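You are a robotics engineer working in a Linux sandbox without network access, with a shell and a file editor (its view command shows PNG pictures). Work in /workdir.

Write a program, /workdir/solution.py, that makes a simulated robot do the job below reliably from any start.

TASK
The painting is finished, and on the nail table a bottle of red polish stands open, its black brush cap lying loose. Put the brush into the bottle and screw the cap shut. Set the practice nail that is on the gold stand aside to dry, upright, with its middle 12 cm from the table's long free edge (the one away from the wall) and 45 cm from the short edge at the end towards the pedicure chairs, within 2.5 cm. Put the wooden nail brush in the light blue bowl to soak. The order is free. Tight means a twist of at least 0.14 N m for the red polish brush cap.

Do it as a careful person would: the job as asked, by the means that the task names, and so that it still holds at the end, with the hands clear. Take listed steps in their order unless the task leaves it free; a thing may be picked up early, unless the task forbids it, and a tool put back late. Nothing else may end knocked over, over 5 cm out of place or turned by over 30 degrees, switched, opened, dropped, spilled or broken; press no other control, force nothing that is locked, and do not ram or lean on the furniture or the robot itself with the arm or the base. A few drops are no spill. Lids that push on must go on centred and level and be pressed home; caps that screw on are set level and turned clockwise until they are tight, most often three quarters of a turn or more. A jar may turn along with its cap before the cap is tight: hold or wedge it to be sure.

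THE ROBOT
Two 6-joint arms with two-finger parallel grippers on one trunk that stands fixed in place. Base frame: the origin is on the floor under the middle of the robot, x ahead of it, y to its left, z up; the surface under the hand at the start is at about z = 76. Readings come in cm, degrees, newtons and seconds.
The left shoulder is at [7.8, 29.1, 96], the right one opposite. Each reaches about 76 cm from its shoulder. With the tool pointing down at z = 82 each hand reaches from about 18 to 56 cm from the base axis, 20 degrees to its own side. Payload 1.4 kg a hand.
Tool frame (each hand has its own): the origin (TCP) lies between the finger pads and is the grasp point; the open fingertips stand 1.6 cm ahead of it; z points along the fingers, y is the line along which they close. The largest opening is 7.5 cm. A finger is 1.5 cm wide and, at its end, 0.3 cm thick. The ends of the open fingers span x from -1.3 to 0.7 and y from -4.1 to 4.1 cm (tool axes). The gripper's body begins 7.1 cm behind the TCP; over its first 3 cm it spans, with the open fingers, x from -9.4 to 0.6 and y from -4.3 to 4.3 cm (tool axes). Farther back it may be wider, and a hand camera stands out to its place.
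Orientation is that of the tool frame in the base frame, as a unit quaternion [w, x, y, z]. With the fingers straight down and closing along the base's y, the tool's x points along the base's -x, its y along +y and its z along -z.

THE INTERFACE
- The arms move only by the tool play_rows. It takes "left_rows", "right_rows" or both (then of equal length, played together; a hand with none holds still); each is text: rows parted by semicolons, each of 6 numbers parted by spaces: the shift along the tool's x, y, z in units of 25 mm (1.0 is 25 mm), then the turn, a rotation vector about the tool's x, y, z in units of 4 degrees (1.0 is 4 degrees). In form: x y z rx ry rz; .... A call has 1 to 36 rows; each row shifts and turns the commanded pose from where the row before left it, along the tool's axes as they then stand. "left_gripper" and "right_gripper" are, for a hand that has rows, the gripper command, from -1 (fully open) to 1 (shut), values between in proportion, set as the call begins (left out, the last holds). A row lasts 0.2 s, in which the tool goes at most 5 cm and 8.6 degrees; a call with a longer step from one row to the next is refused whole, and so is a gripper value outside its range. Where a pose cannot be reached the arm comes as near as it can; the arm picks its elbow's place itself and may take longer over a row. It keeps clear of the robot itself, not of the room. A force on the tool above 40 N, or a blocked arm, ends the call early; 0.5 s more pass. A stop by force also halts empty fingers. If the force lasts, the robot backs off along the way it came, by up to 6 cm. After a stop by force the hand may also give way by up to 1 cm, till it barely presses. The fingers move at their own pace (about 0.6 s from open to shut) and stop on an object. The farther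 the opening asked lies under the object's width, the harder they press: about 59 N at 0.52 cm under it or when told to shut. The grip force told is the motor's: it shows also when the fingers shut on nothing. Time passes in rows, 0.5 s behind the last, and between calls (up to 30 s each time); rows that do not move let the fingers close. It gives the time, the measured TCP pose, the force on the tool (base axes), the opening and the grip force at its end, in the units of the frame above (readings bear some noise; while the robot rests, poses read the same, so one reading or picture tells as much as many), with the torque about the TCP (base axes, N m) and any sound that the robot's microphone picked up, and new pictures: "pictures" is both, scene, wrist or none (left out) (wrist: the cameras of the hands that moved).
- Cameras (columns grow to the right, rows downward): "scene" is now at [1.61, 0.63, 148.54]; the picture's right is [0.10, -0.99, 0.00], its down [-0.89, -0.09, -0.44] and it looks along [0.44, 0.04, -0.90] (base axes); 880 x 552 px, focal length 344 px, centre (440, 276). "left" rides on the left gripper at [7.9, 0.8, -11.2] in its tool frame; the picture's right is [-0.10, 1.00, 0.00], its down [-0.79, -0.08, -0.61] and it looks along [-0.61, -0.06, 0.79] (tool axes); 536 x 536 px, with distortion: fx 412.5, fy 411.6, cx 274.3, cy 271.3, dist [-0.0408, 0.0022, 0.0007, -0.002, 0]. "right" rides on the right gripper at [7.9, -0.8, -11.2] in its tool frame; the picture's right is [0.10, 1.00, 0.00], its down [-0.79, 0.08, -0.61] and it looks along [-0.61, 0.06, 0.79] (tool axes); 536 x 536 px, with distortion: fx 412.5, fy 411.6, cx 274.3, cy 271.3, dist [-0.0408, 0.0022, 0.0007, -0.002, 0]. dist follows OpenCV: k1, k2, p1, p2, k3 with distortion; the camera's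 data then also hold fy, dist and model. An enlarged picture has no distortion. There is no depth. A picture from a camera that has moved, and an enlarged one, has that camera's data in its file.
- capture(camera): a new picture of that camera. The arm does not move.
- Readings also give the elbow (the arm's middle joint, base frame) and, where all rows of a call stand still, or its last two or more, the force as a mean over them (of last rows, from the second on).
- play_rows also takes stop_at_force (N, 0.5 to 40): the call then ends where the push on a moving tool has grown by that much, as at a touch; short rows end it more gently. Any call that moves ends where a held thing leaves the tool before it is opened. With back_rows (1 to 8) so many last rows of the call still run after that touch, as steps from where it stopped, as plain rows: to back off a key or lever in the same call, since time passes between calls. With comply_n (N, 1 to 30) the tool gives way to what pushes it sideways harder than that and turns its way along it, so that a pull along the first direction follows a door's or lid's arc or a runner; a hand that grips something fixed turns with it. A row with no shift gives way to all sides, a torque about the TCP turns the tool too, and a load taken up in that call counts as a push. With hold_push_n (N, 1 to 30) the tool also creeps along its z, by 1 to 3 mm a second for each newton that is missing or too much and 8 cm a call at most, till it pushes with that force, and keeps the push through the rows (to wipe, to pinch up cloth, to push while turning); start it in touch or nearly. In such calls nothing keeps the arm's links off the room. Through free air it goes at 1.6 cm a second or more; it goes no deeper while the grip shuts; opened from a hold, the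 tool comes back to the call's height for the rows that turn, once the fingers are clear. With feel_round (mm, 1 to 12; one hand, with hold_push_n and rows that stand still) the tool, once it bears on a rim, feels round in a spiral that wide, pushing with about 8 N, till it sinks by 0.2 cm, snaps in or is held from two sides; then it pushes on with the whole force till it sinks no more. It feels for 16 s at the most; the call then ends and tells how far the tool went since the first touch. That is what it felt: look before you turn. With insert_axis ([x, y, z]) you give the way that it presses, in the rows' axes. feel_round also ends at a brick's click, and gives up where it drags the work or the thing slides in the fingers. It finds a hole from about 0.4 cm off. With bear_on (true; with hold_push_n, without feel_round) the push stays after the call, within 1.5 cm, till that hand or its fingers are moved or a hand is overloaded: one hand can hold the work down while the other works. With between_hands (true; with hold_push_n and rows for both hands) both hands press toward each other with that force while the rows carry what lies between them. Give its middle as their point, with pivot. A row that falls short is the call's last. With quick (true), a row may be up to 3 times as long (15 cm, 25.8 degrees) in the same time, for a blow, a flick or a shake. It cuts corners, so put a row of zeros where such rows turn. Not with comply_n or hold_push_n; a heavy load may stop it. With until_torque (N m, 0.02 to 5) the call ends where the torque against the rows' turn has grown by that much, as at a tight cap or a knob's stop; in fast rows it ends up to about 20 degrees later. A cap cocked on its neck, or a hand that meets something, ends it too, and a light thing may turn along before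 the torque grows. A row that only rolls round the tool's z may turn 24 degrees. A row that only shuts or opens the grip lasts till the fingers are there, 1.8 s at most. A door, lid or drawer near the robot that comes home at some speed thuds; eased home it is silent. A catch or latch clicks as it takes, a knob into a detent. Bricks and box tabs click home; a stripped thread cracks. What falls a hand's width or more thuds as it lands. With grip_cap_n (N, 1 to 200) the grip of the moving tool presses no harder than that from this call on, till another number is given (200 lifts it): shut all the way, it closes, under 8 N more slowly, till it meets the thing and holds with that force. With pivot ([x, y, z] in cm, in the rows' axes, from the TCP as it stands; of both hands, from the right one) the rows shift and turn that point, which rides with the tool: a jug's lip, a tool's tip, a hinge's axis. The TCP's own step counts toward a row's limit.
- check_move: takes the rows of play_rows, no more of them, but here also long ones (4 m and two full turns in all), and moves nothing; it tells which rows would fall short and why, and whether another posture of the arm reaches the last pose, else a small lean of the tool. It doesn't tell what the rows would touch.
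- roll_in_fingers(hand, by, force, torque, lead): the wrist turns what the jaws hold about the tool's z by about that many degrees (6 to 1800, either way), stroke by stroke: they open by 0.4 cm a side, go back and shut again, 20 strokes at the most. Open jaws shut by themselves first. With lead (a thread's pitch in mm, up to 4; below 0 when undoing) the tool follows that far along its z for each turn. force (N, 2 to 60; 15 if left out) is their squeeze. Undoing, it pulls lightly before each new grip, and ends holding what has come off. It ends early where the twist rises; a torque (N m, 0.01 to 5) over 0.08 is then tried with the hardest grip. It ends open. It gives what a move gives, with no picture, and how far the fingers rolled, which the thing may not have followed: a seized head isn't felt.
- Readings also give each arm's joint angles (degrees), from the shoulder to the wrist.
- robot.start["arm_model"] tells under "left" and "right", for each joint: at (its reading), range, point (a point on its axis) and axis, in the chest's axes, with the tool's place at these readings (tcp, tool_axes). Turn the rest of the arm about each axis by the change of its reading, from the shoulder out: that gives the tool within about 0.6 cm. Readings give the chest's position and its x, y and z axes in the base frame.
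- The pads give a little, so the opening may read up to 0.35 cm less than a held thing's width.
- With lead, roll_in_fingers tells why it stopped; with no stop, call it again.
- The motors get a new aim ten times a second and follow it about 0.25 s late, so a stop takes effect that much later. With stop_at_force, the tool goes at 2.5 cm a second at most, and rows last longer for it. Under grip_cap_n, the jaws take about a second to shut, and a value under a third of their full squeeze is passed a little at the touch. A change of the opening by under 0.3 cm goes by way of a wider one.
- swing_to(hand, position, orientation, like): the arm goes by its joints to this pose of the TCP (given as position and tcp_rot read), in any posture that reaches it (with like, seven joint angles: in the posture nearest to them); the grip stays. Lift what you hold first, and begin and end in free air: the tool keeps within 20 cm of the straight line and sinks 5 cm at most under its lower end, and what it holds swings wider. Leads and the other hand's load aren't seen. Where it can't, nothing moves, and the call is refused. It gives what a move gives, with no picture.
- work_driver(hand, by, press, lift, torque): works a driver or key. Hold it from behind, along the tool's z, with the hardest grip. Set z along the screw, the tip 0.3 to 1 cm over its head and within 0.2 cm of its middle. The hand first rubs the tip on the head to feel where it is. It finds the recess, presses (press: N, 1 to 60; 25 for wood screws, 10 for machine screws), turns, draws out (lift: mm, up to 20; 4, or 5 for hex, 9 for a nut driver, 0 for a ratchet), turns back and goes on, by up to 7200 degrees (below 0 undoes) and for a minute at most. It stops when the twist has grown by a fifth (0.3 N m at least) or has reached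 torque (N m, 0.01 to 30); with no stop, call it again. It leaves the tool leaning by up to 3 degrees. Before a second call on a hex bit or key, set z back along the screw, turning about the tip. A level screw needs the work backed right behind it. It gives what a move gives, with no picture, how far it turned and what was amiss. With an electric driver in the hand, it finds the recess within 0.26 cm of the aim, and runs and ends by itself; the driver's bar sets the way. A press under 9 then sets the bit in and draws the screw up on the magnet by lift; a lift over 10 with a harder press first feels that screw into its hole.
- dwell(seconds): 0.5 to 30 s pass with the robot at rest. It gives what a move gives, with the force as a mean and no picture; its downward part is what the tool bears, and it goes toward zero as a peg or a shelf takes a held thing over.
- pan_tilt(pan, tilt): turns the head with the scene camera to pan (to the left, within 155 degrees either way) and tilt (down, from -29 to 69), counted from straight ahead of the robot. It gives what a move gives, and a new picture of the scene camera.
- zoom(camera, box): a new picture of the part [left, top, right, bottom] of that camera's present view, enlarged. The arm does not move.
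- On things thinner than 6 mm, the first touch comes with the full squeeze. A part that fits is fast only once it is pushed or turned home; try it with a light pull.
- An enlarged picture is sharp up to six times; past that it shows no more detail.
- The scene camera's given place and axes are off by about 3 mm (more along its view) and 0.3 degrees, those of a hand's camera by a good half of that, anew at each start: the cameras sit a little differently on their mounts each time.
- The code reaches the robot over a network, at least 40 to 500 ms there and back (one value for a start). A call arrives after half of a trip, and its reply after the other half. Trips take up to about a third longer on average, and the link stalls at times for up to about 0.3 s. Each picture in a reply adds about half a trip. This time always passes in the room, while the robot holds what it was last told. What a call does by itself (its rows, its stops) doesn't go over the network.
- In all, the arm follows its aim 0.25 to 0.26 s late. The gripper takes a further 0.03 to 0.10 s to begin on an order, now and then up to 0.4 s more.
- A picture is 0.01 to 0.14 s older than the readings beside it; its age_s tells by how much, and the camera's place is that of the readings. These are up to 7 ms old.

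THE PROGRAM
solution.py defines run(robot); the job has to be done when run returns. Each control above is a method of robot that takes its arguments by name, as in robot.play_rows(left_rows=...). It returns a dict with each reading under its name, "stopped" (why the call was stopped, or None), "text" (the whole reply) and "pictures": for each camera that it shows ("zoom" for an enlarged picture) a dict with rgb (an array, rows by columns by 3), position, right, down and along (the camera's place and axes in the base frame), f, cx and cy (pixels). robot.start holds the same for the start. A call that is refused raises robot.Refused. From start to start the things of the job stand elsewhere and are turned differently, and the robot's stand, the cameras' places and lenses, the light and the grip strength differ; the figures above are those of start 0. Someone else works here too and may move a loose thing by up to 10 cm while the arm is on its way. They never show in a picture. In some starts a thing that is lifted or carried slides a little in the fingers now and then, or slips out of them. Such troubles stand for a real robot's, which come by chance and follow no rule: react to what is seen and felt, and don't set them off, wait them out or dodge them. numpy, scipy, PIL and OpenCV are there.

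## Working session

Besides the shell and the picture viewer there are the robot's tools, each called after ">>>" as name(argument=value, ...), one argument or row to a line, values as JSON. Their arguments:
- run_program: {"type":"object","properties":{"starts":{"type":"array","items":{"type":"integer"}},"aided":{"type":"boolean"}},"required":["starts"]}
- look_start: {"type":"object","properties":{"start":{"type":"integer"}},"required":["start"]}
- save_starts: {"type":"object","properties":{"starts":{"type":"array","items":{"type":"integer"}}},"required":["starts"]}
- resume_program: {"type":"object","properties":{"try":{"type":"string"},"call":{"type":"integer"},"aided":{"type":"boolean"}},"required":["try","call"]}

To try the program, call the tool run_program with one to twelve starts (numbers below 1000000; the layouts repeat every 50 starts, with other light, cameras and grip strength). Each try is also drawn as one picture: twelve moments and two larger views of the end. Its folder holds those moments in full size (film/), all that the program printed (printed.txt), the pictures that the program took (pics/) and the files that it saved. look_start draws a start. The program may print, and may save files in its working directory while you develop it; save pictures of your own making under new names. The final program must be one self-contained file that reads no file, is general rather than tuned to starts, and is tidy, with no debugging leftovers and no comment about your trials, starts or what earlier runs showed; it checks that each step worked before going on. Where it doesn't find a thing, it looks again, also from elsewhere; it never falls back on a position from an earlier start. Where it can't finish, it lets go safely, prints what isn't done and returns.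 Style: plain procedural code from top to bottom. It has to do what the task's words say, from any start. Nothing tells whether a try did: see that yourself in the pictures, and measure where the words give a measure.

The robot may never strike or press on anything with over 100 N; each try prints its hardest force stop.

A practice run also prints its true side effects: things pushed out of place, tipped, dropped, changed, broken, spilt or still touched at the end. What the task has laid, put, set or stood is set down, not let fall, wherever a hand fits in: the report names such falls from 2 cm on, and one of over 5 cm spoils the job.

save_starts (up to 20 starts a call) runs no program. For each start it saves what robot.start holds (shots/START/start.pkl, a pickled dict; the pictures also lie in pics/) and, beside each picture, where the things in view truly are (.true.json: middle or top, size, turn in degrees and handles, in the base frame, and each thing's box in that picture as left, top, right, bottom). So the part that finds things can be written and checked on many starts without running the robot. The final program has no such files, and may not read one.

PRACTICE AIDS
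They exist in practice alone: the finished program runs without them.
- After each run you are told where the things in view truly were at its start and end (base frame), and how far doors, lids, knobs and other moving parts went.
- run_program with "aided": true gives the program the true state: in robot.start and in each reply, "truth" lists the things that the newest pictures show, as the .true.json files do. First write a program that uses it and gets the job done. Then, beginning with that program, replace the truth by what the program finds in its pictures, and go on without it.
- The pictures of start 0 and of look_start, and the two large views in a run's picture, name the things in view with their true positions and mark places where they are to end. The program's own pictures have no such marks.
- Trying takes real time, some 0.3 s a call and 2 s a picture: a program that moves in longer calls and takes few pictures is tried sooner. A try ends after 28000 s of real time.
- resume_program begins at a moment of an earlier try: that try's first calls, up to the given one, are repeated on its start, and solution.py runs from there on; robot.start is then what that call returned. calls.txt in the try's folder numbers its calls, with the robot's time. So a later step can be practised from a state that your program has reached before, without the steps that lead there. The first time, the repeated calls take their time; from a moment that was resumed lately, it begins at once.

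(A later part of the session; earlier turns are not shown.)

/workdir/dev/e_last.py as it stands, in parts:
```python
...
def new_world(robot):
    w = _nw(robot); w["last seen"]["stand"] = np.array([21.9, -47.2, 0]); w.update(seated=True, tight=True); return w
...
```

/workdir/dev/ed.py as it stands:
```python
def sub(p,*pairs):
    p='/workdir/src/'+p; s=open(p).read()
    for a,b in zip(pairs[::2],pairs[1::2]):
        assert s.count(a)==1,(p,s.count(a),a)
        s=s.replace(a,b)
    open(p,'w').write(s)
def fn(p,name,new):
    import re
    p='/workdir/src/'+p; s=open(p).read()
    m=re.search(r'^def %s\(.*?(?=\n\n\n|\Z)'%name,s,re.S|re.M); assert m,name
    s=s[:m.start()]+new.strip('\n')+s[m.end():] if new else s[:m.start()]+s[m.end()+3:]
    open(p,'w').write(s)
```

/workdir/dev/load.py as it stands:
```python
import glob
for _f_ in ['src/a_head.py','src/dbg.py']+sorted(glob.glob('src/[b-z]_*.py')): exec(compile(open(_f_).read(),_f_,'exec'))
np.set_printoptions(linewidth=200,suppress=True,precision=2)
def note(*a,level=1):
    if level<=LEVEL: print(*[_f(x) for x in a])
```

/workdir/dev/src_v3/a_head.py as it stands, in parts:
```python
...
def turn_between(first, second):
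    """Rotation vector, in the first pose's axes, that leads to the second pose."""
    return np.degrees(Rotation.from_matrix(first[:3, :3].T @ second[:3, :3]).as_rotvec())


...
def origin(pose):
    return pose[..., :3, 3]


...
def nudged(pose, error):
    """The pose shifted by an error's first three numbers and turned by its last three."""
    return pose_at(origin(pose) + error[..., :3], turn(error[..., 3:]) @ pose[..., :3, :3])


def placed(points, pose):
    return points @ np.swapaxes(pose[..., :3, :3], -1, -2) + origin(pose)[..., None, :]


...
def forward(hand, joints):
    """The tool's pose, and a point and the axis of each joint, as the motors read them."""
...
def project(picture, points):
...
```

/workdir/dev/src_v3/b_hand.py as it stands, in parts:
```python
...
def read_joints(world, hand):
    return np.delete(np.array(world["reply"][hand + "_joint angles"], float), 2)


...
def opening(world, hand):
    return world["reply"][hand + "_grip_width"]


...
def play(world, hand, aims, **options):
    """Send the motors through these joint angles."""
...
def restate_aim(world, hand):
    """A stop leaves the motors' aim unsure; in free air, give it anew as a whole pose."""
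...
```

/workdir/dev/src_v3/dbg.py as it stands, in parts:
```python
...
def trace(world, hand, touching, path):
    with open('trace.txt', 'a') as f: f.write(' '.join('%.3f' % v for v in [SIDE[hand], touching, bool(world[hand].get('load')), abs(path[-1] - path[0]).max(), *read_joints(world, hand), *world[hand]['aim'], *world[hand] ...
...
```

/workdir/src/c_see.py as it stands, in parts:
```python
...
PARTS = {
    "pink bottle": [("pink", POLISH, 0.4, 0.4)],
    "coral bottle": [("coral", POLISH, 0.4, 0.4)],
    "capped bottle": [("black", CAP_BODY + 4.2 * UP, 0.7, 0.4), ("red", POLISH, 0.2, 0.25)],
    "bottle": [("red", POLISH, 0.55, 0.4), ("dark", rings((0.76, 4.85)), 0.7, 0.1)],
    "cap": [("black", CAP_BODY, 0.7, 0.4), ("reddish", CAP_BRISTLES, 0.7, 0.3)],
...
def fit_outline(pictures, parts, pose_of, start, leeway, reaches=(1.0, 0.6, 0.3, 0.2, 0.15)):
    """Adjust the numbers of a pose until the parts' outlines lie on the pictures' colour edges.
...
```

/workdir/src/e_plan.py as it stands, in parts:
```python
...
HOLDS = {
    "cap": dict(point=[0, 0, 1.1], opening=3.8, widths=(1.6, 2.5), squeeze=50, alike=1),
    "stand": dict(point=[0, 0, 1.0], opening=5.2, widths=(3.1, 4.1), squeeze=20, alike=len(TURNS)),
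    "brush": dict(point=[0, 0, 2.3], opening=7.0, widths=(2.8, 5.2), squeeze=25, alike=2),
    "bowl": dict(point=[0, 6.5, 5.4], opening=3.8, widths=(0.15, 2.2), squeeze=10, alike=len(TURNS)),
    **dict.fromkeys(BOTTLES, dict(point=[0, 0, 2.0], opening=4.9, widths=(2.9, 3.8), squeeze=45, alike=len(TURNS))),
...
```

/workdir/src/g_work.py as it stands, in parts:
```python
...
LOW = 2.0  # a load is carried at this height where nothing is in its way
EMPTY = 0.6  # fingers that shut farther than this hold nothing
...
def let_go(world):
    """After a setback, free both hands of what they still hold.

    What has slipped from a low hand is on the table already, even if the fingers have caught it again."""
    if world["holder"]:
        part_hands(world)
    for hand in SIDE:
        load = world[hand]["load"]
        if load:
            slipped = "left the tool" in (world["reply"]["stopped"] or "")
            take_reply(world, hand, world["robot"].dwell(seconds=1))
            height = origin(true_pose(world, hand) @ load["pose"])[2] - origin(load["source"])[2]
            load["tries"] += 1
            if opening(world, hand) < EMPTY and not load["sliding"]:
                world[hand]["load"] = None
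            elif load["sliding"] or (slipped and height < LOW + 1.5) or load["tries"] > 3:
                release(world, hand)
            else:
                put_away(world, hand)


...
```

```bash
cd /workdir && python3 - <<'E'
import glob,numpy as np
np.set_printoptions(precision=1,suppress=True,linewidth=200)
n=0;big=0
for f in sorted(glob.glob('runs/0[45]*/trace.txt')):
    t=np.loadtxt(f,ndmin=2)
    for i,r in enumerate(t):
        q=r[4:10];a=r[10:16]
        if q[2]>138: n+=1
        d=a-q
        if abs(d[:3]).max()>2.3:
            print(f[5:19],i,r[:3],q,d)
print(n)
E
```

```text
046_start1001/ 144 [-1.  1.  0.] [ 48.   41.  110.6 -38.8  96.4   4.6] [ 2.3 -0.9  0.5  2.4 -2.2  0.6]
046_start1003/ 168 [-1.  0.  0.] [ 18.5  43.9  61.4  70.9  75.5 -72.6] [ 0.   2.  -2.9  1.4 -0.1 -0.5]
046_start1003/ 181 [-1.  0.  0.] [ 15.2  46.1  65.4  37.4 124.3  42.6] [-0.2  1.8 -2.7  0.8  0.5 -0.3]
046_start1006/ 78 [1. 0. 0.] [ 1.8 18.1 67.5 61.  92.4  0.4] [ 0.1  1.4 -2.3  1.   0.  -0.1]
046_start1006/ 159 [-1.  0.  0.] [-0.6 24.4 58.8 67.6 88.9 -2.1] [ 0.2  1.7 -2.7  1.3 -0.   0. ]
046_start1006/ 191 [-1.  0.  0.] [-0.6 24.4 58.6 67.5 88.7 -2.1] [ 0.2  1.9 -3.1  1.6  0.1 -0. ]
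046_start1006/ 207 [-1.  0.  0.] [-0.4 24.3 58.7 67.7 88.8 -2.1] [-0.1  2.  -3.2  1.6 -0.2 -0.2]
048_start1014/ 129 [-1.  0.  0.] [ 35.5  57.1  72.6   5.7  35.6 -39.6] [-0.2  1.4 -2.3  1.9 -0.6 -0.5]
048_start1014/ 136 [-1.  0.  0.] [ 35.7  57.7  72.    5.8  35.6 -39.2] [-0.3  1.2 -2.5  2.4 -0.5 -0.9]
048_start1014/ 205 [-1.  0.  1.] [56.3 57.9 64.9 17.5 87.8 -2.6] [-0.   1.2 -2.4  1.8  0.3  0.4]
048_start1016/ 12 [-1.  0.  0.] [ 28.2  65.5  20.9  86.8  77.3 -61.5] [ 0.2 -1.8  4.8 -2.7 -0.3 -0.2]
048_start1019/ 92 [-1.  1.  1.] [ 21.2  16.2 135.8  -4.  100.6  19.6] [ 0.3  4.6  1.9  1.  -3.4  0.7]
048_start1019/ 197 [-1.  0.  0.] [ 14.3  56.1  43.2  61.7 123.4  61.9] [ 0.2  1.7 -2.9  1.6  0.5  0. ]
048_start1019/ 214 [1. 0. 0.] [ 0.1 22.1 62.9 65.5 89.8  1.7] [ 0.1  1.1 -2.7  2.1 -0.2 -0.1]
048_start1020/ 301 [-1.  0.  0.] [-0.1 29.5 52.  72.9 89.7 -2.9] [ 0.2  1.4 -2.7  1.3  0.4  0.1]
048_start1021/ 168 [1. 0. 0.] [ 16.1  54.6  54.4  19.4  51.3 -59.3] [-0.1  1.9 -2.6  1.5 -0.6 -0.7]
049_start1020/ 204 [-1.  0.  0.] [  6.4  62.6  30.3  77.4  66.5 -59.1] [ 0.4 -1.4  2.4 -2.1 -0.   0.3]
049_start1020/ 333 [-1.  0.  0.] [-0.1 31.2 48.5 74.2 89.7 -2.5] [-0.  -0.9  2.3 -1.3  0.3 -0.1]
049_start1020/ 354 [-1.  0.  0.] [ 17.   58.4  48.5  26.2 101.7   8.3] [ 0.2 -0.4  2.4 -2.   0.4 -0.1]
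049_start1020/ 355 [-1.  0.  0.] [ 17.3  61.8  57.6  12.5 101.9   7.7] [ 0.2  0.2  2.4 -2.   0.5 -0.6]
049_start1023/ 139 [1. 0. 0.] [ -2.   62.9  27.3  77.3 105.3  88.2] [ 0.2  2.1 -3.8  2.1  0.2  0.3]
049_start1027/ 186 [-1.  0.  0.] [  6.1  51.7  53.8  45.2  68.5 -25.3] [ 0.1  2.  -2.7  1.  -0.2  0. ]
049_start1028/ 166 [-1.  0.  0.] [ 28.9  58.6  43.2  35.7 107.9  16.9] [ 0.   2.4 -3.4  1.5  0.4  0.3]
049_start1030/ 126 [1. 0. 0.] [ 12.4  59.9  33.1  88.4 117.4  93.8] [ 0.3 -1.1  2.8 -1.4  0.5  0.5]
049_start1031/ 192 [-1.  0.  0.] [ 15.4  51.3  66.   28.8 105.3  22.4] [-0.   0.5 -2.4  0.9 -0.1 -0.2]
050_start1020/ 5 [-1.  0.  0.] [-0.1 21.5 63.7 65.6 90.6  0.2] [-0.2  1.1 -2.7  0.9 -0.3  0.4]
050_start1020/ 15 [1. 0. 0.] [ 76.1  24.   89.9  69.6  99.7 -58.3] [ 0.1  1.4 -2.6  1.5 -0.1 -0.2]
050_start1020/ 61 [1. 0. 0.] [ 60.2  53.5  82.6 -24.5 101.1   3.9] [-0.2  1.5 -2.4  1.5 -0.5  0.2]
050_start1020/ 62 [1. 0. 0.] [ 60.3  54.   82.2 -24.3 101.    3.9] [-0.2  1.3 -2.4  1.9 -0.5  0.2]
050_start1020/ 92 [1. 0. 0.] [ 60.2  53.3  83.6 -24.2 100.9   4.1] [ 0.4  1.4 -2.4  1.4  0.8  1. ]
050_start1020/ 110 [1. 0. 0.] [ 60.2  53.4  83.4 -24.2 101.    3.9] [ 0.2  1.1 -2.3  1.   0.4  0.2]
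050_start1020/ 144 [-1.  0.  0.] [  7.4  59.7  36.6  73.1  66.7 -57.4] [-0.2  2.3 -5.4  2.7 -0.8  0.1]
050_start1020/ 146 [-1.  0.  0.] [  6.9  61.1  50.7  57.5  66.3 -58.1] [-0.3 -0.2 -2.8  1.3 -0.9  0. ]
050_start1020/ 147 [-1.  0.  0.] [  6.8  61.1  50.6  57.8  66.4 -57.9] [-0.3 -0.4 -3.3  1.9 -0.6  0.4]
050_start1020/ 148 [-1.  0.  0.] [  7.   61.2  49.9  58.6  66.4 -57.9] [-0.3 -0.6 -3.   1.3 -0.7  0.5]
050_start1020/ 151 [-1.  0.  0.] [  6.9  62.3  54.1  53.   67.1 -57.8] [-0.1  1.3 -3.4  1.3 -0.6  0.1]
051_start1020/ 120 [-1.  0.  0.] [-91.3  31.2 115.7  64.8  98.1 -74.5] [-0.   2.5  1.7 -2.5 -0.7 -0.1]
051_start1020/ 121 [-1.  0.  0.] [-91.5  31.3 115.7  64.8  98.2 -74.5] [-0.   2.8  2.2 -2.9 -0.7  0.4]
051_start1020/ 122 [-1.  1.  0.] [-91.5  32.  115.6  64.9  98.3 -74.4] [ 0.   4.6  3.2 -6.1 -0.9  0.5]
052_start1033/ 162 [1. 1. 1.] [ 63.8  54.5  69.9  15.5 101.4  14.8] [ 0.2 -0.3  2.6 -1.1 -0.4  0.2]
052_start1033/ 163 [1. 0. 0.] [ 63.6  51.3  64.7  24.  101.7  14.9] [ 0.2 -2.5  1.9 -0.4 -0.1 -0. ]
052_start1034/ 163 [-1.  0.  0.] [ 37.5  51.1  65.   40.8 107.8  39.5] [ 0.1 -0.8  3.  -1.9  0.5  0.5]
052_start1034/ 164 [-1.  0.  0.] [ 37.6  51.2  66.5  39.  108.2  39.8] [ 0.3 -0.7  2.5 -1.6  0.4  0.4]
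052_start1034/ 169 [-1.  1.  0.] [ 38.   55.1  69.6  32.3 108.   39.9] [ 0.2 -0.5  2.4 -1.8  0.3  0.2]
052_start1034/ 171 [-1.  0.  1.] [ 2.8 55.7 61.2 35.1 94.5 10.6] [-0.4 -1.   3.3 -2.5 -0.3 -0.2]
052_start1034/ 172 [-1.  0.  1.] [ 2.8 55.7 62.1 34.  94.5 10.6] [-0.4 -1.8  3.  -2.  -0.4 -0.2]
052_start1034/ 173 [-1.  1.  1.] [ 2.7 56.7 64.2 30.5 94.3 10.6] [-0.3 -0.8  2.9 -1.7 -0.2 -0.1]
052_start1034/ 174 [-1.  0.  0.] [ 2.7 54.  59.  38.4 94.4 10.6] [-0.4 -2.5  1.7 -0.5 -0.  -0.2]
052_start1034/ 177 [-1.  0.  0.] [24.9 59.5 63.4  5.  89.3  3.8] [ 0.2 -0.6  2.9 -1.9  0.5  0.4]
052_start1034/ 178 [-1.  0.  0.] [25.1 60.  64.5  3.8 89.4  3.8] [ 0.3 -0.6  2.5 -1.5  0.6  0.5]
052_start1035/ 151 [1. 0. 0.] [ 11.5  54.7  42.8  79.7 106.4  76.7] [ 0.3  1.5 -2.5  1.2  0.6  0.2]
052_start1035/ 171 [-1.  0.  1.] [ 9.1 59.8 53.3 38.2 97.5 15.5] [-0.3 -0.6  2.3 -2.   0.1 -0.4]
052_start1039/ 54 [1. 1. 1.] [ 15.2  15.2 139.3  13.1  52.4 -70.1] [ 0.3  2.8  1.2 -3.1  1.2 -0.7]
053_start1047/ 12 [1. 0. 0.] [ 30.5  54.8  48.7  50.1  50.3 -47.8] [ 0.1  1.9 -2.3  1.1 -0.5 -0.5]
053_start1048/ 159 [1. 0. 0.] [ 17.6  55.9  41.5  60.3 110.5  71.7] [ 0.1  1.4 -2.3  1.8  0.6  0.2]
053_start1069/ 187 [-1.  1.  1.] [-18.6  10.5 144.2  -8.   87.3  -2.8] [-0.4  3.7  0.9 -0.7  0.7 -0.6]
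053_start1069/ 188 [-1.  0.  1.] [-19.2  11.1 148.2 -13.8  87.4  -3.5] [ 0.2 -2.2 -4.9  7.   0.   0.1]
053_start1070/ 157 [-1.  0.  0.] [  6.7  71.4  27.4  79.4  62.6 -78.6] [-0.2  1.2 -3.   0.9 -0.4 -0.1]
053_start1070/ 158 [-1.  0.  0.] [  6.7  72.3  26.8  78.9  62.5 -78.6] [-0.4  1.7 -3.   1.4 -0.4 -0.1]
053_start1070/ 161 [-1.  0.  0.] [  6.5  71.4  28.6  77.7  62.4 -78.6] [ 0.1  2.8 -5.2  3.1  0.2 -0. ]
053_start1096/ 19 [-1.  1.  1.] [33.3 43.5 88.  31.8 89.9  4.9] [ 0.1  2.4  1.2 -2.4 -0.   0.2]
053_start1096/ 22 [1. 0. 0.] [ 57.3  54.4  53.9  69.  120.8 -96.4] [ 0.1  1.9 -2.6  1.3  0.5 -0.1]
053_start1096/ 162 [1. 0. 0.] [ 2.6 65.1 50.3 49.1 76.6 99.1] [-0.3 -0.1  2.5 -1.4 -0.3 -0.5]
053_start1096/ 188 [-1.  0.  1.] [49.9 55.4 69.2 14.8 91.9  6. ] [-0.1  1.7 -2.5  1.2 -0.4 -0.6]
053_start1096/ 189 [-1.  0.  1.] [50.  56.8 68.7 14.9 91.6  5.6] [-0.2  1.4 -2.4  1.2 -0.1 -0.4]
053_start1119/ 169 [1. 0. 0.] [-0.6 22.9 61.2 66.8 89.4  1.2] [ 0.1  1.3 -2.3  1.1 -0.1 -0.2]
053_start1120/ 194 [-1.  0.  0.] [  7.2  59.8  32.4  75.9  67.3 -57.6] [-0.2 -0.5  2.4 -1.8 -0.4 -0.8]
1153
```

```bash
cd /workdir && cat dev/mk.sh && cat > dev/exp_fold.py <<'E'
def run(robot):
    world = new_world(robot)
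    hand = "right"
    def go(q):
        a = world[hand]["aim"]
        n = int(abs(q - a).max() / 5) + 2
        try:
            play(world, hand, np.linspace(a, q, n)[1:])
        except RuntimeError as e:
            print("STOP", e, [l for l in world["reply"]["text"].split("\n") if "reach" in l])
            restate_aim(world, hand)
        print(q, read_joints(world, hand), world["reply"][hand + "_contact_force"], world["reply"][hand + "_position"])
    for az in (-18.9, 0, 20, -60):
        go(np.array([az, 10, 90, 40, 88, -3.4]))
        for q2, q3, q4 in ((-5, 130, 20), (0, 140, 5), (5, 143, 0), (8, 144, -4), (10, 145, -8.7), (11, 145, -8.7), (8, 150, -14), (5, 155, -20)):
            go(np.array([az, q2, q3, q4, 88, -3.4]))
        a = world[hand]["aim"]
        for q in ([az, 14.17, 145.1, -8.7, 88, -3.4], [az, 16, 145.1, -8.7, 88, -3.4], [az, 14, 150, -12, 88, -3.4]):
            s, e = forward(hand, np.array([a, q], float))[0]
            row = np.r_[(origin(e) - origin(s)) @ s[:3, :3] / 2.5, turn_between(s, e) / 4]
            print(q, origin(e), robot.check_move(right_rows=" ".join("%.4f" % v for v in row))["text"][:300])
        go(np.array([az, 10, 90, 40, 88, -3.4]))
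E
dev/mk.sh dev/exp_fold.py
```

```text
#!/bin/bash
# mk.sh [experiment.py] : all sources + debug helpers (+ an experiment's run)
cd /workdir; cat src/a_head.py src/dbg.py $(ls src/[b-z]_*.py) "$@" > solution.py; python3 -m py_compile solution.py
```

>>> run_program(
  starts=[0],
)

```text
start 0: the program ran to its end; ended at 67 s after 52 calls; force stops 0; side effects: none; picture: runs/054_start0/film.png
truly, at the start (base frame, cm): red polish middle [37.4, 3.0, 78.4], turned -71.0 degrees; practice nail on the gold stand middle [60.5, -12.4, 77.3], turned 7.0 degrees; nail table top [65.5, -2.5, 76.0], turned 0.0 degrees; nail brush middle [57.6, 18.0, 77.7], turned 130.0 degrees; soak bowl middle [45.2, -13.1, 78.8], turned -115.0 degrees; red polish brush cap middle [44.6, -2.1, 77.1], turned 3.0 degrees; pink polish brush cap middle [60.0, 5.0, 80.2], turned -90.0 degrees; pink polish middle [60.0, 5.0, 78.4], turned -90.0 degrees; practice nail on the grey stand middle [59.7, -18.5, 77.3], turned 0.0 degrees; coral polish brush cap middle [66.0, -2.0, 80.2], turned -70.0 degrees
truly, at the end (base frame, cm): red polish middle [37.4, 3.0, 78.4], turned -71.0 degrees; practice nail on the gold stand middle [60.5, -12.4, 77.3], turned 7.0 degrees; nail table top [65.5, -2.5, 76.0], turned 0.0 degrees; nail brush middle [57.6, 18.0, 77.7], turned 130.0 degrees; soak bowl middle [45.2, -13.1, 78.8], turned -115.0 degrees; red polish brush cap middle [44.6, -2.1, 77.1], turned 3.0 degrees; pink polish brush cap middle [60.0, 5.0, 80.2], turned -90.0 degrees; pink polish middle [60.0, 5.0, 78.4], turned -90.0 degrees; pumice stone middle [63.0, -65.0, 77.6], turned 20.0 degrees
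truly, parts that move: sanitiser spray trigger turns from 0 (shut) to 20 (open) degrees: -0 at the start, -0 to -0 on the way, -0 at the end
  -8.2  88.1  -3.3] [1.2, -0.1, 3.6] [36.37, -18.53, 80.34]
[ 20.   11.  145.   -8.7  88.   -3.4] [ 20.3  10.7 144.7  -8.5  88.1  -3.3] [-0.6, 0.2, 0.9] [35.94, -18.62, 79.66]
[ 20.    8.  150.  -14.   88.   -3.4] [ 20.2   8.3 149.7 -13.7  88.1  -3.3] [2.9, 1.6, -1.8] [35.03, -19.01, 79.59]
[ 20.    5.  155.  -20.   88.   -3.4] [ 20.2   5.4 154.6 -19.6  88.2  -3.3] [3.3, 0.7, -1.0] [34.48, -19.22, 80.02]
[20, 14.17, 145.1, -8.7, 88, -3.4] [ 34.75953274 -19.19254539  77.70978725] every row is in reach
[20, 16, 145.1, -8.7, 88, -3.4] [ 34.19691056 -19.39732311  76.80192095] every row is in reach
[20, 14, 150, -12, 88, -3.4] [ 32.48766545 -20.01943746  76.43012298] every row is in reach
[20.  10.  90.  40.  88.  -3.4] [20.   8.9 90.9 39.5 88.  -3.7] [-4.0, -3.1, -3.7] [46.84, -14.86, 102.69]
[-60.   10.   90.   40.   88.   -3.4] [-59.7   9.   90.9  39.5  88.3  -3.2] [-2.6, 5.9, -2.4] [28.21, -67.51, 102.65]
[-60.   -5.  130.   20.   88.   -3.4] [-59.6  -4.4 129.4  20.1  88.2  -3. ] [2.3, -2.9, 0.9] [23.28, -58.88, 90.95]
[-60.    0.  140.    5.   88.   -3.4] [-60.1  -0.5 139.9   5.   88.1  -3.2] [1.1, 0.4, 1.6] [22.58, -58.18, 85.61]
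[-60.    5.  143.    0.   88.   -3.4] [-6.020e+01  3.900e+00  1.434e+02 -1.000e-01  8.790e+01 -3.300e+00] [0.4, -1.1, 2.1] [21.89, -57.07, 82.37]
[-60.    8.  144.   -4.   88.   -3.4] [-60.3   7.3 144.4  -4.4  87.9  -3.4] [0.2, -0.1, 2.6] [21.93, -57.2, 80.86]
[-60.   10.  145.   -8.7  88.   -3.4] [-60.3   9.4 145.   -8.5  87.9  -3.4] [-0.5, 1.7, 2.9] [22.28, -57.75, 80.21]
[-60.   11.  145.   -8.7  88.   -3.4] [-60.2  10.6 145.2  -9.1  87.9  -3.4] [0.3, 0.3, 2.4] [22.15, -57.52, 79.55]
[-60.    8.  150.  -14.   88.   -3.4] [-60.2   8.6 149.8 -14.1  87.9  -3.4] [1.9, -3.2, -1.6] [21.71, -56.71, 79.43]
[-60.    5.  155.  -20.   88.   -3.4] [-60.    6.7 153.1 -18.1  88.1  -3.3] [1.1, -3.4, -1.5] [21.58, -56.35, 79.69]
[-60, 14.17, 145.1, -8.7, 88, -3.4] [ 21.63730555 -56.44591602  77.70978725] every row is in reach
[-60, 16, 145.1, -8.7, 88, -3.4] [ 21.33794054 -55.92740061  76.80192095] every row is in reach
[-60, 14, 150, -12, 88, -3.4] [ 20.42847021 -54.35215179  76.43012298] right hand would fall short: row 1 (row 1: the arm would meet the robot's body; short by 4.2 cm and 12.0 degrees; no clear posture reaches the last pose from here; it does with the tool turned by [12.0, 8.0, 0.0] degrees about the base axes)
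[-60.   10.   90.   40.   88.   -3.4] [-59.8  12.1  88.3  40.3  87.8  -3.3] [-3.2, 4.3, -3.2] [28.73, -68.29, 101.9]
```

```bash
cd /workdir && head -28 runs/054_start0/printed.txt | cut -c1-300
```

```text
[-18.9  10.   90.   40.   88.   -3.4] [-18.6  10.6  89.6  40.4  88.6  -2.9] [4.6, -0.9, 2.1] [47.66, -43.78, 102.17]
[-18.9  -5.  130.   20.   88.   -3.4] [-18.6  -4.6 129.7  20.1  88.2  -3. ] [4.5, -1.5, 1.6] [37.86, -40.37, 90.88]
[-18.9   0.  140.    5.   88.   -3.4] [-18.7  -0.4 139.6   5.3  88.2  -3.1] [2.6, -0.1, 3.2] [37.12, -40.24, 85.68]
[-18.9   5.  143.    0.   88.   -3.4] [-18.7   4.6 142.8   0.   88.2  -3.3] [-0.9, 0.2, 2.3] [36.0, -39.88, 82.3]
[-18.9   8.  144.   -4.   88.   -3.4] [-18.8   7.4 143.8  -3.7  88.1  -3.3] [0.3, 0.4, 2.5] [36.09, -39.93, 80.98]
[-18.9  10.  145.   -8.7  88.   -3.4] [-18.9   9.5 144.6  -7.9  88.1  -3.4] [-0.7, 0.6, 3.2] [36.55, -40.14, 80.22]
[-18.9  11.  145.   -8.7  88.   -3.4] [-18.8  10.5 144.7  -8.3  88.   -3.3] [1.1, 0.4, 3.8] [36.38, -40.02, 79.72]
[-18.9   8.  150.  -14.   88.   -3.4] [-18.8   8.8 149.4 -13.6  88.1  -3.3] [5.3, -1.1, -2.9] [35.5, -39.74, 79.46]
[-18.9   5.  155.  -20.   88.   -3.4] [-18.7   5.4 154.4 -19.2  88.2  -3.3] [2.6, -0.9, -1.9] [34.9, -39.51, 79.99]
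[-18.9, 14.17, 145.1, -8.7, 88, -3.4] [ 35.16859156 -39.64909661  77.70978725] every row is in reach
[-18.9, 16, 145.1, -8.7, 88, -3.4] [ 34.60214185 -39.45515753  76.80192095] every row is in reach
[-18.9, 14, 150, -12, 88, -3.4] [ 32.88126873 -38.86597097  76.43012298] every row is in reach
[-18.9  10.   90.   40.   88.   -3.4] [-18.8   9.6  90.3  39.5  88.   -3.6] [-6.0, 1.0, -3.1] [47.63, -43.85, 102.61]
[ 0.  10.  90.  40.  88.  -3.4] [ 0.1 10.3 89.4 40.4 88.  -3.6] [0.5, -0.5, 0.0] [49.94, -29.59, 102.48]
[  0.   -5.  130.   20.   88.   -3.4] [  0.2  -4.3 129.4  20.2  88.   -3.4] [6.2, -0.7, 0.8] [39.57, -29.57, 90.87]
[  0.    0.  140.    5.   88.   -3.4] [  0.3  -0.2 139.7   5.1  88.1  -3.4] [-1.6, -1.2, 1.8] [38.74, -29.52, 85.54]
[  0.    5.  143.    0.   88.   -3.4] [ 1.000e-01  4.600e+00  1.427e+02  1.000e-01  8.800e+01 -3.400e+00] [0.4, 0.9, 4.0] [37.61, -29.64, 82.31]
[  0.    8.  144.   -4.   88.   -3.4] [  0.2   7.7 143.9  -4.   88.1  -3.4] [-0.8, -1.2, 3.3] [37.63, -29.58, 80.83]
[  0.   10.  145.   -8.7  88.   -3.4] [  0.    9.4 144.9  -8.5  88.   -3.5] [0.4, 1.1, 2.7] [38.18, -29.67, 80.2]
[  0.   11.  145.   -8.7  88.   -3.4] [  0.   10.7 145.   -8.7  88.   -3.5] [-0.8, 1.4, 3.1] [37.87, -29.69, 79.53]
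[  0.    8.  150.  -14.   88.   -3.4] [  0.3   8.4 149.9 -13.8  88.3  -3.4] [4.5, -1.0, -1.0] [36.89, -29.61, 79.45]
[  0.    5.  155.  -20.   88.   -3.4] [  0.2   5.2 154.9 -19.9  88.2  -3.5] [2.4, 0.1, -3.8] [36.41, -29.67, 80.01]
[0, 14.17, 145.1, -8.7, 88, -3.4] [ 36.72148787 -29.68065416  77.70978725] every row is in reach
[0, 16, 145.1, -8.7, 88, -3.4] [ 36.12275785 -29.68065416  76.80192095] every row is in reach
[0, 14, 150, -12, 88, -3.4] [ 34.3038172  -29.68065416  76.43012298] every row is in reach
[ 0.  10.  90.  40.  88.  -3.4] [ 0.1  9.8 90.2 39.6 88.1 -3.6] [-6.9, -0.7, -4.2] [49.88, -29.68, 102.55]
[20.  10.  90.  40.  88.  -3.4] [20.   9.7 90.1 39.7 87.8 -3.5] [1.2, -0.1, 1.5] [47.12, -14.67, 102.66]
[ 20.   -5.  130.   20.   88.   -3.4] [ 20.2  -4.4 129.5  20.3  88.1  -3.4] [4.0, 1.1, 0.5] [37.36, -18.17, 90.88]
```

```bash
cd /workdir && python3 - <<'E'
exec(open('/workdir/dev/ed.py').read())
sub('g_work.py','''            load["tries"] += 1
            if opening(world, hand) < EMPTY and not load["sliding"]:
                world[hand]["load"] = None
            elif load["sliding"] or (slipped and height < LOW + 1.5) or load["tries"] > 3:''',
'''            opened = opening(world, hand) > HOLDS[load["name"]]["widths"][1]
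            load["tries"] += 1
            if opening(world, hand) < EMPTY and not load["sliding"]:
                world[hand]["load"] = None
            elif opened or load["sliding"] or (slipped and height < LOW + 1.5) or load["tries"] > 3:''')
E
grep -n -E "grip cap|in hand|sight|dab|entered|pushed|SETBACK|hangs|survey|direct|relay" runs/053_start1049/log.txt | cut -c1-200 | head -40; cat dev/t_cap.py; ls runs/053_start1049/*.pkl
```

```text
1:survey | pink bottle [59.5 0.2] [1.41] | coral bottle [65.5 -6.7] [1.48] | bottle [45.8 9.] [1.16 1.34] | cap [45.3 -9.6] [1.34 1.18] | stand [57.5 -15.4] [1.28] | brush [65.7 8.7] [1.67] | bowl [42
11: relay right [0. 0. 0. 0.] [45. -5. 77.19] 3.61
15: grip cap 2.08 [-0.06 -0.02 -0.2] [1.9, 0.2, 2.6]
19:survey | cap [44.7 -5.3] [1.43 1.34] missing []
20: direct cap right [180. -33. 0. 0.] 3.60
23: grip cap 2.09 [-0.15 -0.13 -0.19] [-1.3, -1.0, 2.4]
25: in hand [-0.15 -0.42 -0.14 0.99 -1.38 -1.35] [0.33 0.48] tilt 93.91 None
29: in hand [0.1 -0.02 0.01 0.35 -1.22 -0.58] [0.56 0.48] tilt 1.50 None
31: sight [0.07 0.08 0.02] [0.64] [-5.58 1.31 8.38]
32:  dab 0 [0. 0.] [0.03 0.17 4.37] [0.36 0.45 3.39] None
33:  dab 8 [-0.4 0.18] [-0.33 0.19 4.01] [-0.21 0.18 2.58] None
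34: entered [0.16 0.35 0.7]
36: sight [0.01 -0.03 0.03] [0.36] [-0.55 1.23 7.88]
37:  dab 0 [0. 0.] [0.08 0.74 1.63] [0.22 0.54 0.74] None
38: entered [-0.08 -0.19 -0.26]
40: sight [0.04 -0. 0.1] [0.02] [-0.69 0.33 6.63]
41:  dab 0 [0. 0.] [0.08 0.13 1.26] [0.26 0.41 0.62] None
42: entered [0.02 -0.01 -0.08]
44: sight [-0.02 -0.05 -0.02] [0.02] [-0.52 0.63 6.97]
45:  dab 0 [0. 0.] [0.03 0.13 1.06] [0.31 0.43 0.63] None
46:  dab 2 [0. 0.03] [-0.03 0.2 1.17] [-0.07 0.13 0.] None
47: pushed [-0. 0.01 0.22] None
49: hangs on 0.06
50:SETBACK 353.50 the cap does not go down on the bottle
54:survey | bottle [47.2 7.8] [1.14 1.32] | cap [45.1 -5.6] [1.43 1.34] missing []
55: direct cap right [180. -33. 0. 0.] 3.60
58: grip cap 2.06 [-0.01 -0.14 -0.26] [-0.8, -0.8, 2.4]
60: in hand [-0.12 -0.33 -0.06 0.27 -0.39 -0.15] [0.5 0.47] tilt 94.65 None
64: in hand [0.03 -0.17 -0.07 -0.04 -1.23 0.27] [0.59 0.48] tilt 1.28 None
66: sight [0.11 0.06 0.21] [0.5] [-5.68 0.28 8.28]
67:  dab 0 [0. 0.] [-0.03 0.16 4.17] [0.37 0.51 3.37] None
68:  dab 3 [0.32 -0.03] [0.3 -0.13 3.89] [0.2 -0.13 2.57] None
69: entered [-0.04 0.09 0.06]
71: sight [0.06 0.04 0.04] [0.53] [-0.56 0.46 7.16]
72:  dab 0 [0. 0.] [0.07 0.17 1.05] [0.36 0.32 0.58] None
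73: entered [0.03 0.02 -0.03]
75: sight [0.07 0.09 -0.05] [0.55] [-0.61 0.49 7.]
76:  dab 0 [0. 0.] [0.05 0.12 1.03] [0.29 0.23 0.47] None
77:  dab 8 [0.2 -0.1] [0.15 -0.17 0.78] [0.2 -0.25 -0.06] None
78: pushed [0.13 0.07 0.8] None
exec(open('dev/load.py').read())
import sys
f=sys.argv[1]
picture,tool,held,truth=pickle.load(open(f,'rb'))
picture['colours']=picture['colours'].astype(np.float32)
print(truth, picture['rgb'].shape, picture['f'])
def pose_of(n): return tool@nudged(np.eye(4),n)@held
numbers, shares = fit_outline([picture], PARTS["cap"], pose_of, np.zeros(6), [0.5, 0.3, 0.5, 2, 8, 2],(1.0, 0.6, 0.3, 0.2, 0.12, 0.08, 0.06))
print(numbers,shares)
im=cv2.resize(picture['rgb'],None,fx=2,fy=2)[...,::-1].copy()
for c,pts,_ in PARTS['cap']:
    h=cv2.convexHull(np.round((project(picture,placed(pts,pose_of(numbers)))+0.5)*2).astype(np.int32))
    cv2.polylines(im,[h],True,(0,255,0),1)
im=(255*(im/255.)**0.6).astype(np.uint8)
cv2.imwrite('pics/a.png',im)
runs/053_start1049/cap156.pkl
runs/053_start1049/cap169.pkl
runs/053_start1049/cap422.pkl
runs/053_start1049/cap435.pkl
runs/053_start1049/sight169.pkl
runs/053_start1049/sight234.pkl
runs/053_start1049/sight268.pkl
runs/053_start1049/sight326.pkl
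runs/053_start1049/sight435.pkl
runs/053_start1049/sight472.pkl
runs/053_start1049/sight504.pkl
runs/053_start1049/sight612.pkl
runs/053_start1049/world078.pkl
runs/053_start1049/world123.pkl
runs/053_start1049/world390.pkl
runs/053_start1049/world571.pkl
runs/053_start1049/world808.pkl
runs/053_start1049/world859.pkl
runs/053_start1049/world906.pkl
runs/053_start1049/world932.pkl
runs/053_start1049/world984.pkl
```

```bash
cd /workdir && cat > dev/t_cap.py <<'E'
exec(open('dev/load.py').read())
import sys
ims=[]
for f in sys.argv[1:]:
    picture,tool,held,truth=pickle.load(open(f,'rb'))
    picture['colours']=picture['colours'].astype(np.float32)
    def pose_of(n): return tool@nudged(np.eye(4),n)@held
    numbers, shares = fit_outline([picture], PARTS["cap"], pose_of, np.zeros(6), [0.5, 0.3, 0.5, 2, 8, 2],(1.0, 0.6, 0.3, 0.2, 0.12, 0.08, 0.06))
    print(numbers,shares)
    im=picture['rgb'][...,::-1].copy()
    im=(255*(im/255.)**0.6).astype(np.uint8)
    for c,pts,*_ in PARTS['cap']:
        h=cv2.convexHull(np.round((project(picture,placed(pts,pose_of(numbers))))).astype(np.int32))
        cv2.polylines(im,[h],True,(0,255,0),1)
    ims.append(im)
cv2.imwrite('pics/a.png',np.hstack(ims))
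E
python3 dev/t_cap.py runs/053_start1049/cap169.pkl runs/053_start1049/cap435.pkl $(ls runs/053_start1047/cap*.pkl | tail -1); grep -h "in hand" runs/05[23]*/log.txt | awk '{print}' | cut -c1-80 | head -60
```

```text
[ 0.1  -0.02  0.01  0.35 -1.22 -0.58] [[0.56 0.48]]
[ 0.03 -0.17 -0.07 -0.04 -1.23  0.27] [[0.59 0.48]]
[ 0.05 -0.12  0.09  0.02 -0.09  0.15] [[0.61 0.94]]
 in hand [-0.2 0.08 0.08 0.18 -2.46 -0.42] [0.53 0.94] tilt 93.12 None
 in hand [0.05 -0.03 0.06 -0.03 0.19 0.1] [0.62 0.92] tilt 0.43 None
 in hand [-0.03 -0.03 0.02 0.17 -1.43 -0.26] [0.61 0.94] tilt 93.79 None
 in hand [-0.03 -0.02 -0.06 0.01 -0.46 0.01] [0.58 0.94] tilt 0.49 None
 in hand [-0.12 -0.09 0.08 0.37 -1.68 -0.58] [0.56 0.94] tilt 93.73 None
 in hand [0.04 -0. 0.01 -0.05 0.79 0.08] [0.58 0.66] tilt 0.84 None
 in hand [-0.03 0.01 -0.16 0.27 0.26 -0.53] [0.53 0.94] tilt 95.47 None
 in hand [0.03 -0.03 0.03 0.04 -0.26 -0.04] [0.61 0.94] tilt 0.35 None
 in hand [0.08 0.19 0.03 -0.16 0.4 0.12] [0.7 0.92] tilt 95.43 None
 in hand [0.27 -0.2 -0.02 0.11 1.01 -0.01] [0.58 0.91] tilt 1.09 None
 in hand [0.1 -0.1 -0.27 0.41 -1.27 -0.63] [0.5 0.94] tilt 93.82 None
 in hand [0.08 -0.02 -0.04 -0.07 0.85 0.14] [0.62 0.72] tilt 0.80 None
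 in hand [-0.42 -0. -0.05 -0.58 -2.03 1.07] [0.27 0.94] tilt 93.35 None
 in hand [-0.04 -0.14 -0.05 0.33 -1.54 -0.37] [0.59 0.94] tilt 1.83 None
 in hand [-0.07 0.05 0.17 -0.36 -1.03 0.61] [0.47 0.94] tilt 94.26 None
 in hand [0.07 -0. 0.04 -0.12 -0.3 0.23] [0.64 0.94] tilt 0.85 None
 in hand [-0.13 -0.34 -0.18 0.36 -0.24 -0.31] [0.48 0.47] tilt 95.11 None
 in hand [0.16 0.15 0.02 -0.2 -1.05 0.23] [0.58 0.45] tilt 1.24 None
 in hand [-0.2 -0.17 0.1 0.86 -1.71 -1.4] [0.33 0.94] tilt 94.07 None
 in hand [0.03 -0. -0.05 0.52 0.83 -0.91] [0.58 0.91] tilt 1.43 None
 in hand [-0.14 0.16 0.08 -0.73 -1.15 1.17] [0.44 0.94] tilt 94.55 None
 in hand [0.18 -0.15 -0.01 0.17 1.39 -0.12] [0.61 0.89] tilt 1.28 None
 in hand [-0.16 -0.33 0.08 0.83 -1.31 -1.14] [0.47 0.83] tilt 94.59 None
 in hand [-0.26 0.15 0.17 0.08 -2.02 -0.37] [0.55 0.94] tilt 2.08 None
 in hand [0.01 0.04 -0.01 -0.37 -1.47 0.64] [0.59 0.94] tilt 94.15 None
 in hand [0.06 0.11 -0.03 -0.02 0.05 -0.07] [0.64 0.94] tilt 0.42 None
 in hand [-0.04 0.1 0.29 0.12 -0.98 -0.32] [0.52 0.94] tilt 94.65 None
 in hand [0.05 -0.12 0.09 0.02 -0.09 0.15] [0.61 0.94] tilt 0.62 None
 in hand [-0.23 0.57 -0.19 -1.37 1.64 2.08] [0.22 0.94] tilt 97.12 None
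 in hand [-0.02 -0.19 0. -0.06 -0.36 0.34] [0.23 0.94] tilt 0.29 None
 in hand [-0.15 -0.42 -0.14 0.99 -1.38 -1.35] [0.33 0.48] tilt 93.91 None
 in hand [0.1 -0.02 0.01 0.35 -1.22 -0.58] [0.56 0.48] tilt 1.50 None
 in hand [-0.12 -0.33 -0.06 0.27 -0.39 -0.15] [0.5 0.47] tilt 94.65 None
 in hand [0.03 -0.17 -0.07 -0.04 -1.23 0.27] [0.59 0.48] tilt 1.28 None
 in hand [-0.25 -0.14 -0.04 0.7 0. -1.16] [0.5 0.94] tilt 95.58 None
 in hand [0.03 0.15 -0.11 0.04 -2.39 -0.26] [0.55 0.94] tilt 2.50 None
 in hand [-0.18 -0.05 -0.23 -0.3 0.74 0.63] [0.56 0.92] tilt 96.56 None
 in hand [0.09 0.12 -0.01 -0.12 0.73 0.14] [0.59 0.91] tilt 0.62 None
 in hand [-0.1 -0. 0.13 -0.07 -1.37 0.16] [0.56 0.94] tilt 93.94 None
 in hand [0.17 -0.13 0.05 0.06 1.37 0.06] [0.61 0.88] tilt 1.48 None
 in hand [-0.07 0.08 0.1 -0.32 -1.6 0.53] [0.56 0.94] tilt 93.67 None
 in hand [0. 0.11 -0.13 0.05 0.32 -0.24] [0.58 0.83] tilt 0.62 None
 in hand [-0.04 -0.17 -0.12 0.82 -0.19 -1.37] [0.56 0.94] tilt 95.15 None
 in hand [0.06 0.07 -0.03 -0.02 0.2 -0.04] [0.56 0.73] tilt 0.46 None
 in hand [0.06 -0.09 0.11 0.22 0.6 -0.31] [0.44 0.88] tilt 95.49 None
 in hand [0.03 0.21 -0. -0.14 -0.59 -0.01] [0.56 0.89] tilt 0.12 None
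 in hand [-0.15 0.1 0.19 -0.96 0.79 1.7] [0.55 0.94] tilt 96.85 None
 in hand [0.1 0.09 -0. -0.14 0.03 0.12] [0.5 0.8] tilt 0.15 None
 in hand [-0.19 -0.07 -0.01 -0.42 -0.4 0.85] [0.47 0.94] tilt 94.87 None
 in hand [0.08 0.12 0.05 -0.29 0.36 0.42] [0.55 0.94] tilt 1.53 None
```

View /workdir/pics/a.png

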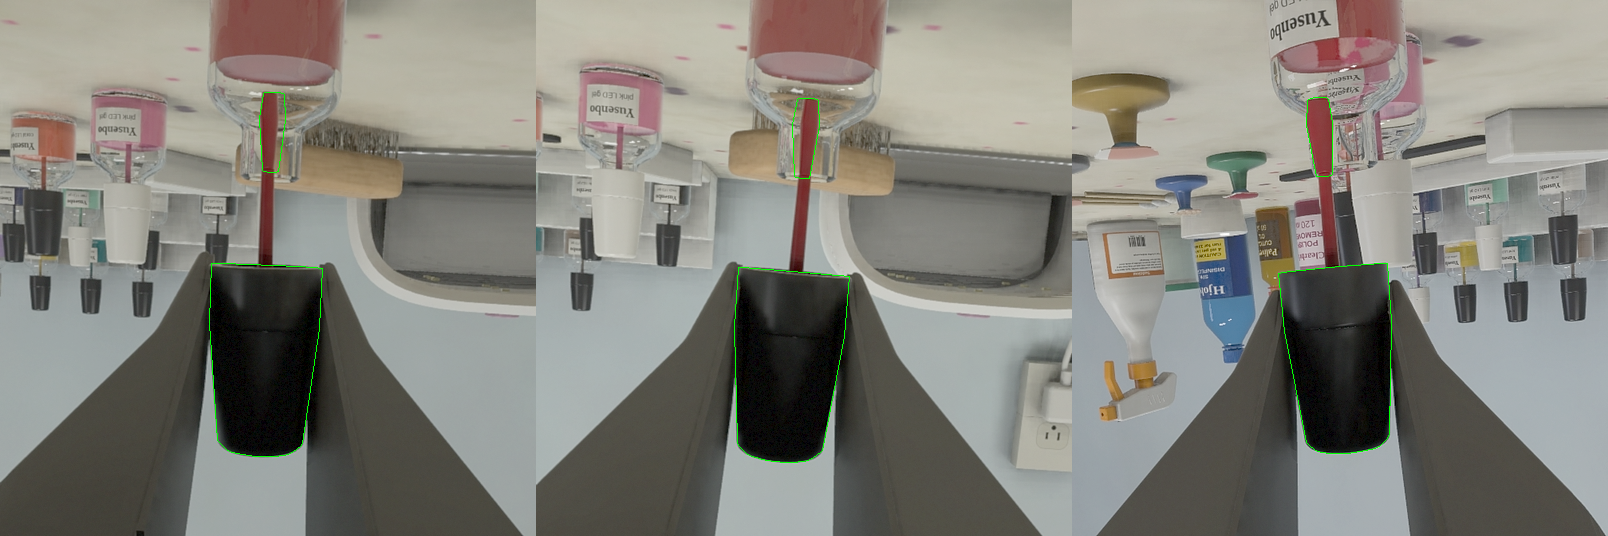

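```bash
cd /workdir && python3 - <<'E'
import glob,re
for f in sorted(glob.glob('runs/0[345]*/log.txt')):
    L=open(f).read().split('\n')
    seq=[]
    prev=''
    for l in L:
        if l.startswith(' sight'):
            m=re.findall(r'\[([^\]]*)\]',l)
            try: s=float(m[1].split()[0])
            except: continue
            seq.append(('E' if prev.startswith(' entered') else 'L' if prev.startswith(' in hand') else 'S')+'%.2f'%s)
        if l.startswith(' pushed'): seq.append('P'+re.findall(r'\[([^\]]*)\]',l)[0].split()[-1])
        if 'does not go down' in l: seq.append('FAIL')
        if not l.startswith('look'): prev=l
    if any(x[0] in 'EL' and float(x[1:])<0.36 for x in seq if x!='FAIL') or 'FAIL' in seq: print(f[5:-8],*seq)
E
```

```text
034_start33 L0.00 S0.55 S0.39
035_start1 L0.75 L0.27 S0.75 S0.38
035_start10 L0.00 S0.59 S0.55
035_start24 L0.86 L0.31 S0.34
035_start53 L0.72 L0.12 L0.22 S0.66 S0.58 S0.78Traceback (most recent call last):
  File "<stdin>", line 12, in <module>
IndexError: list index out of range
```

```bash
cd /workdir && python3 - <<'E'
import glob,re
for f in sorted(glob.glob('runs/0[45]*/log.txt')):
    L=open(f).read().split('\n')
    seq=[]
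    prev=''
    for l in L:
        if l.startswith(' sight'):
            m=re.findall(r'\[([^\]]*)\]',l)
            try: s=float(m[1].split()[0])
            except: continue
            seq.append(('E' if prev.startswith(' entered') else 'L' if prev.startswith(' in hand') else 'S')+'%.2f'%s)
        if l.startswith(' pushed ['): seq.append('P'+re.findall(r'\[([^\]]*)\]',l)[0].split()[-1])
        if 'does not go down' in l: seq.append('FAIL')
        if not l.startswith('look'): prev=l
    if any(x[0] in 'EL' and float(x[1:])<0.4 for x in seq if x!='FAIL') or 'FAIL' in seq: print(f[5:-8],*seq)
E
for d in runs/05[23]*; do echo -n "$(grep -c '  dab' $d/more.txt) "; done; echo; for d in runs/04[689]*; do echo -n "$(grep -c '  dab' $d/more.txt) "; done; echo; grep -E "  dab|entered" runs/053_start1049/more.txt | head -30
```

```text
047_start1006 L0.53 FAIL L0.55 E0.50 P0.78
047_start1010 L0.70 FAIL L0.77 E0.77 P0.82
047_start1011 L0.67 FAIL L0.67 E0.69 E0.69 P0.71
047_start1012 L0.70 FAIL L0.67 E0.67 P0.82
053_start1049 L0.64 E0.36 E0.02 E0.02 P0.22 FAIL L0.50 E0.53 E0.55 P0.8 S0.55
2 4 10 6 4 2 2 13 2 3 2 3 2 2 6 45 6 7 2 3 6 2 2 17 
7 3 11 2 11 15 5 5 7 23 8 10 5 13 5 4 3 4 9 23 12 5 4 8 11 3 4 7 2 2 7 16 24 2 7 2 
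  dab 0 [0. 0.] [0.03 0.17 4.37] [0.36 0.45 3.39] None
  dab 1 [-0.03 0.] [-0.21 -0.14 3.76] [-0.05 -0.02 3.46] None
  dab 2 [0.18 -0.03] [0.1 0.08 4.03] [0.18 0.09 3.55] None
  dab 3 [-0.28 0.1] [-0.28 -0.01 3.82] [-0.18 0.11 3.57] None
  dab 4 [0.27 -0.1] [0.32 0.03 4.13] [0.34 0.01 3.51] None
  dab 5 [0.15 -0.15] [-0.01 -0.15 3.68] [0.22 -0.18 3.53] None
  dab 6 [-0.45 0.07] [-0.47 -0.14 3.8] [-0.4 -0.07 3.59] None
  dab 7 [0.45 -0.15] [0.27 -0.16 3.77] [0.37 -0. 3.58] None
  dab 8 [-0.4 0.18] [-0.33 0.19 4.01] [-0.21 0.18 2.58] None
 entered [0.16 0.35 0.7]
  dab 0 [0. 0.] [0.08 0.74 1.63] [0.22 0.54 0.74] None
  dab 1 [0. 0.] [-0.16 -0.18 0.99] [-0.06 -0.12 0.71] None
  dab 2 [0.03 0.] [0.08 -0.03 1.08] [0.15 0.05 0.7] None
  dab 3 [-0.07 0.03] [-0.07 -0.07 0.92] [-0.04 -0.09 0.72] None
  dab 4 [-0.07 0.07] [-0.22 -0.1 0.79] [-0.1 -0.06 0.72] None
 entered [-0.08 -0.19 -0.26]
  dab 0 [0. 0.] [0.08 0.13 1.26] [0.26 0.41 0.62] None
  dab 1 [0. 0.] [-0.06 -0.04 0.95] [-0.09 0.1 0.6] None
  dab 2 [0.1 -0.03] [0.17 0.01 0.91] [0.15 0.08 0.61] None
  dab 3 [0.05 -0.07] [-0. -0.21 1.03] [0.06 0.01 0.69] None
  dab 4 [-0.2 0.03] [-0.13 0.06 0.89] [-0.11 0.01 0.62] None
  dab 5 [0.2 -0.1] [0.12 -0.29 0.88] [0.19 -0.03 0.65] None
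  dab 6 [0.05 0.07] [-0.02 -0.09 0.82] [0.09 0.07 0.67] None
  dab 7 [-0.25 0.03] [-0.21 -0.11 1.03] [-0.17 0.07 0.64] None
  dab 8 [0.27 -0.05] [0.14 0.03 1.12] [0.31 0.17 0.65] None
  dab 9 [0. 0.15] [-0.07 0.04 0.85] [0.04 0.2 0.63] None
 entered [0.02 -0.01 -0.08]
  dab 0 [0. 0.] [0.03 0.13 1.06] [0.31 0.43 0.63] None
  dab 1 [0. 0.] [-0.2 -0.19 0.68] [0.11 -0.14 0.73] None
  dab 2 [0. 0.03] [-0.03 0.2 1.17] [-0.07 0.13 0.] None
```

```bash
cd /workdir && grep -h "^ entered \[" runs/0[45]*/log.txt | sed 's/.*\[//; s/\]//' | awk '{print $3}' | sort -g | tail -12 | tr '\n' ' '; echo; grep -h "^ entered \[" runs/0[45]*/log.txt | wc -l; grep -E "^ entered \[.* 0\.[4-9][0-9]*\]" runs/0[45]*/log.txt
```

```text
0.26 0.27 0.28 0.28 0.3 0.34 0.4 0.4 0.41 0.6 0.64 0.7 
107
runs/044_start346/log.txt: entered [0.08 -0.11 0.41]
runs/046_start1008/log.txt: entered [0.03 0.06 0.64]
runs/048_start1021/log.txt: entered [0.09 0.08 0.6]
runs/048_start1062/log.txt: entered [0.2 0.17 0.4]
runs/052_start1035/log.txt: entered [-0.04 0.02 0.4]
runs/053_start1049/log.txt: entered [0.16 0.35 0.7]
```

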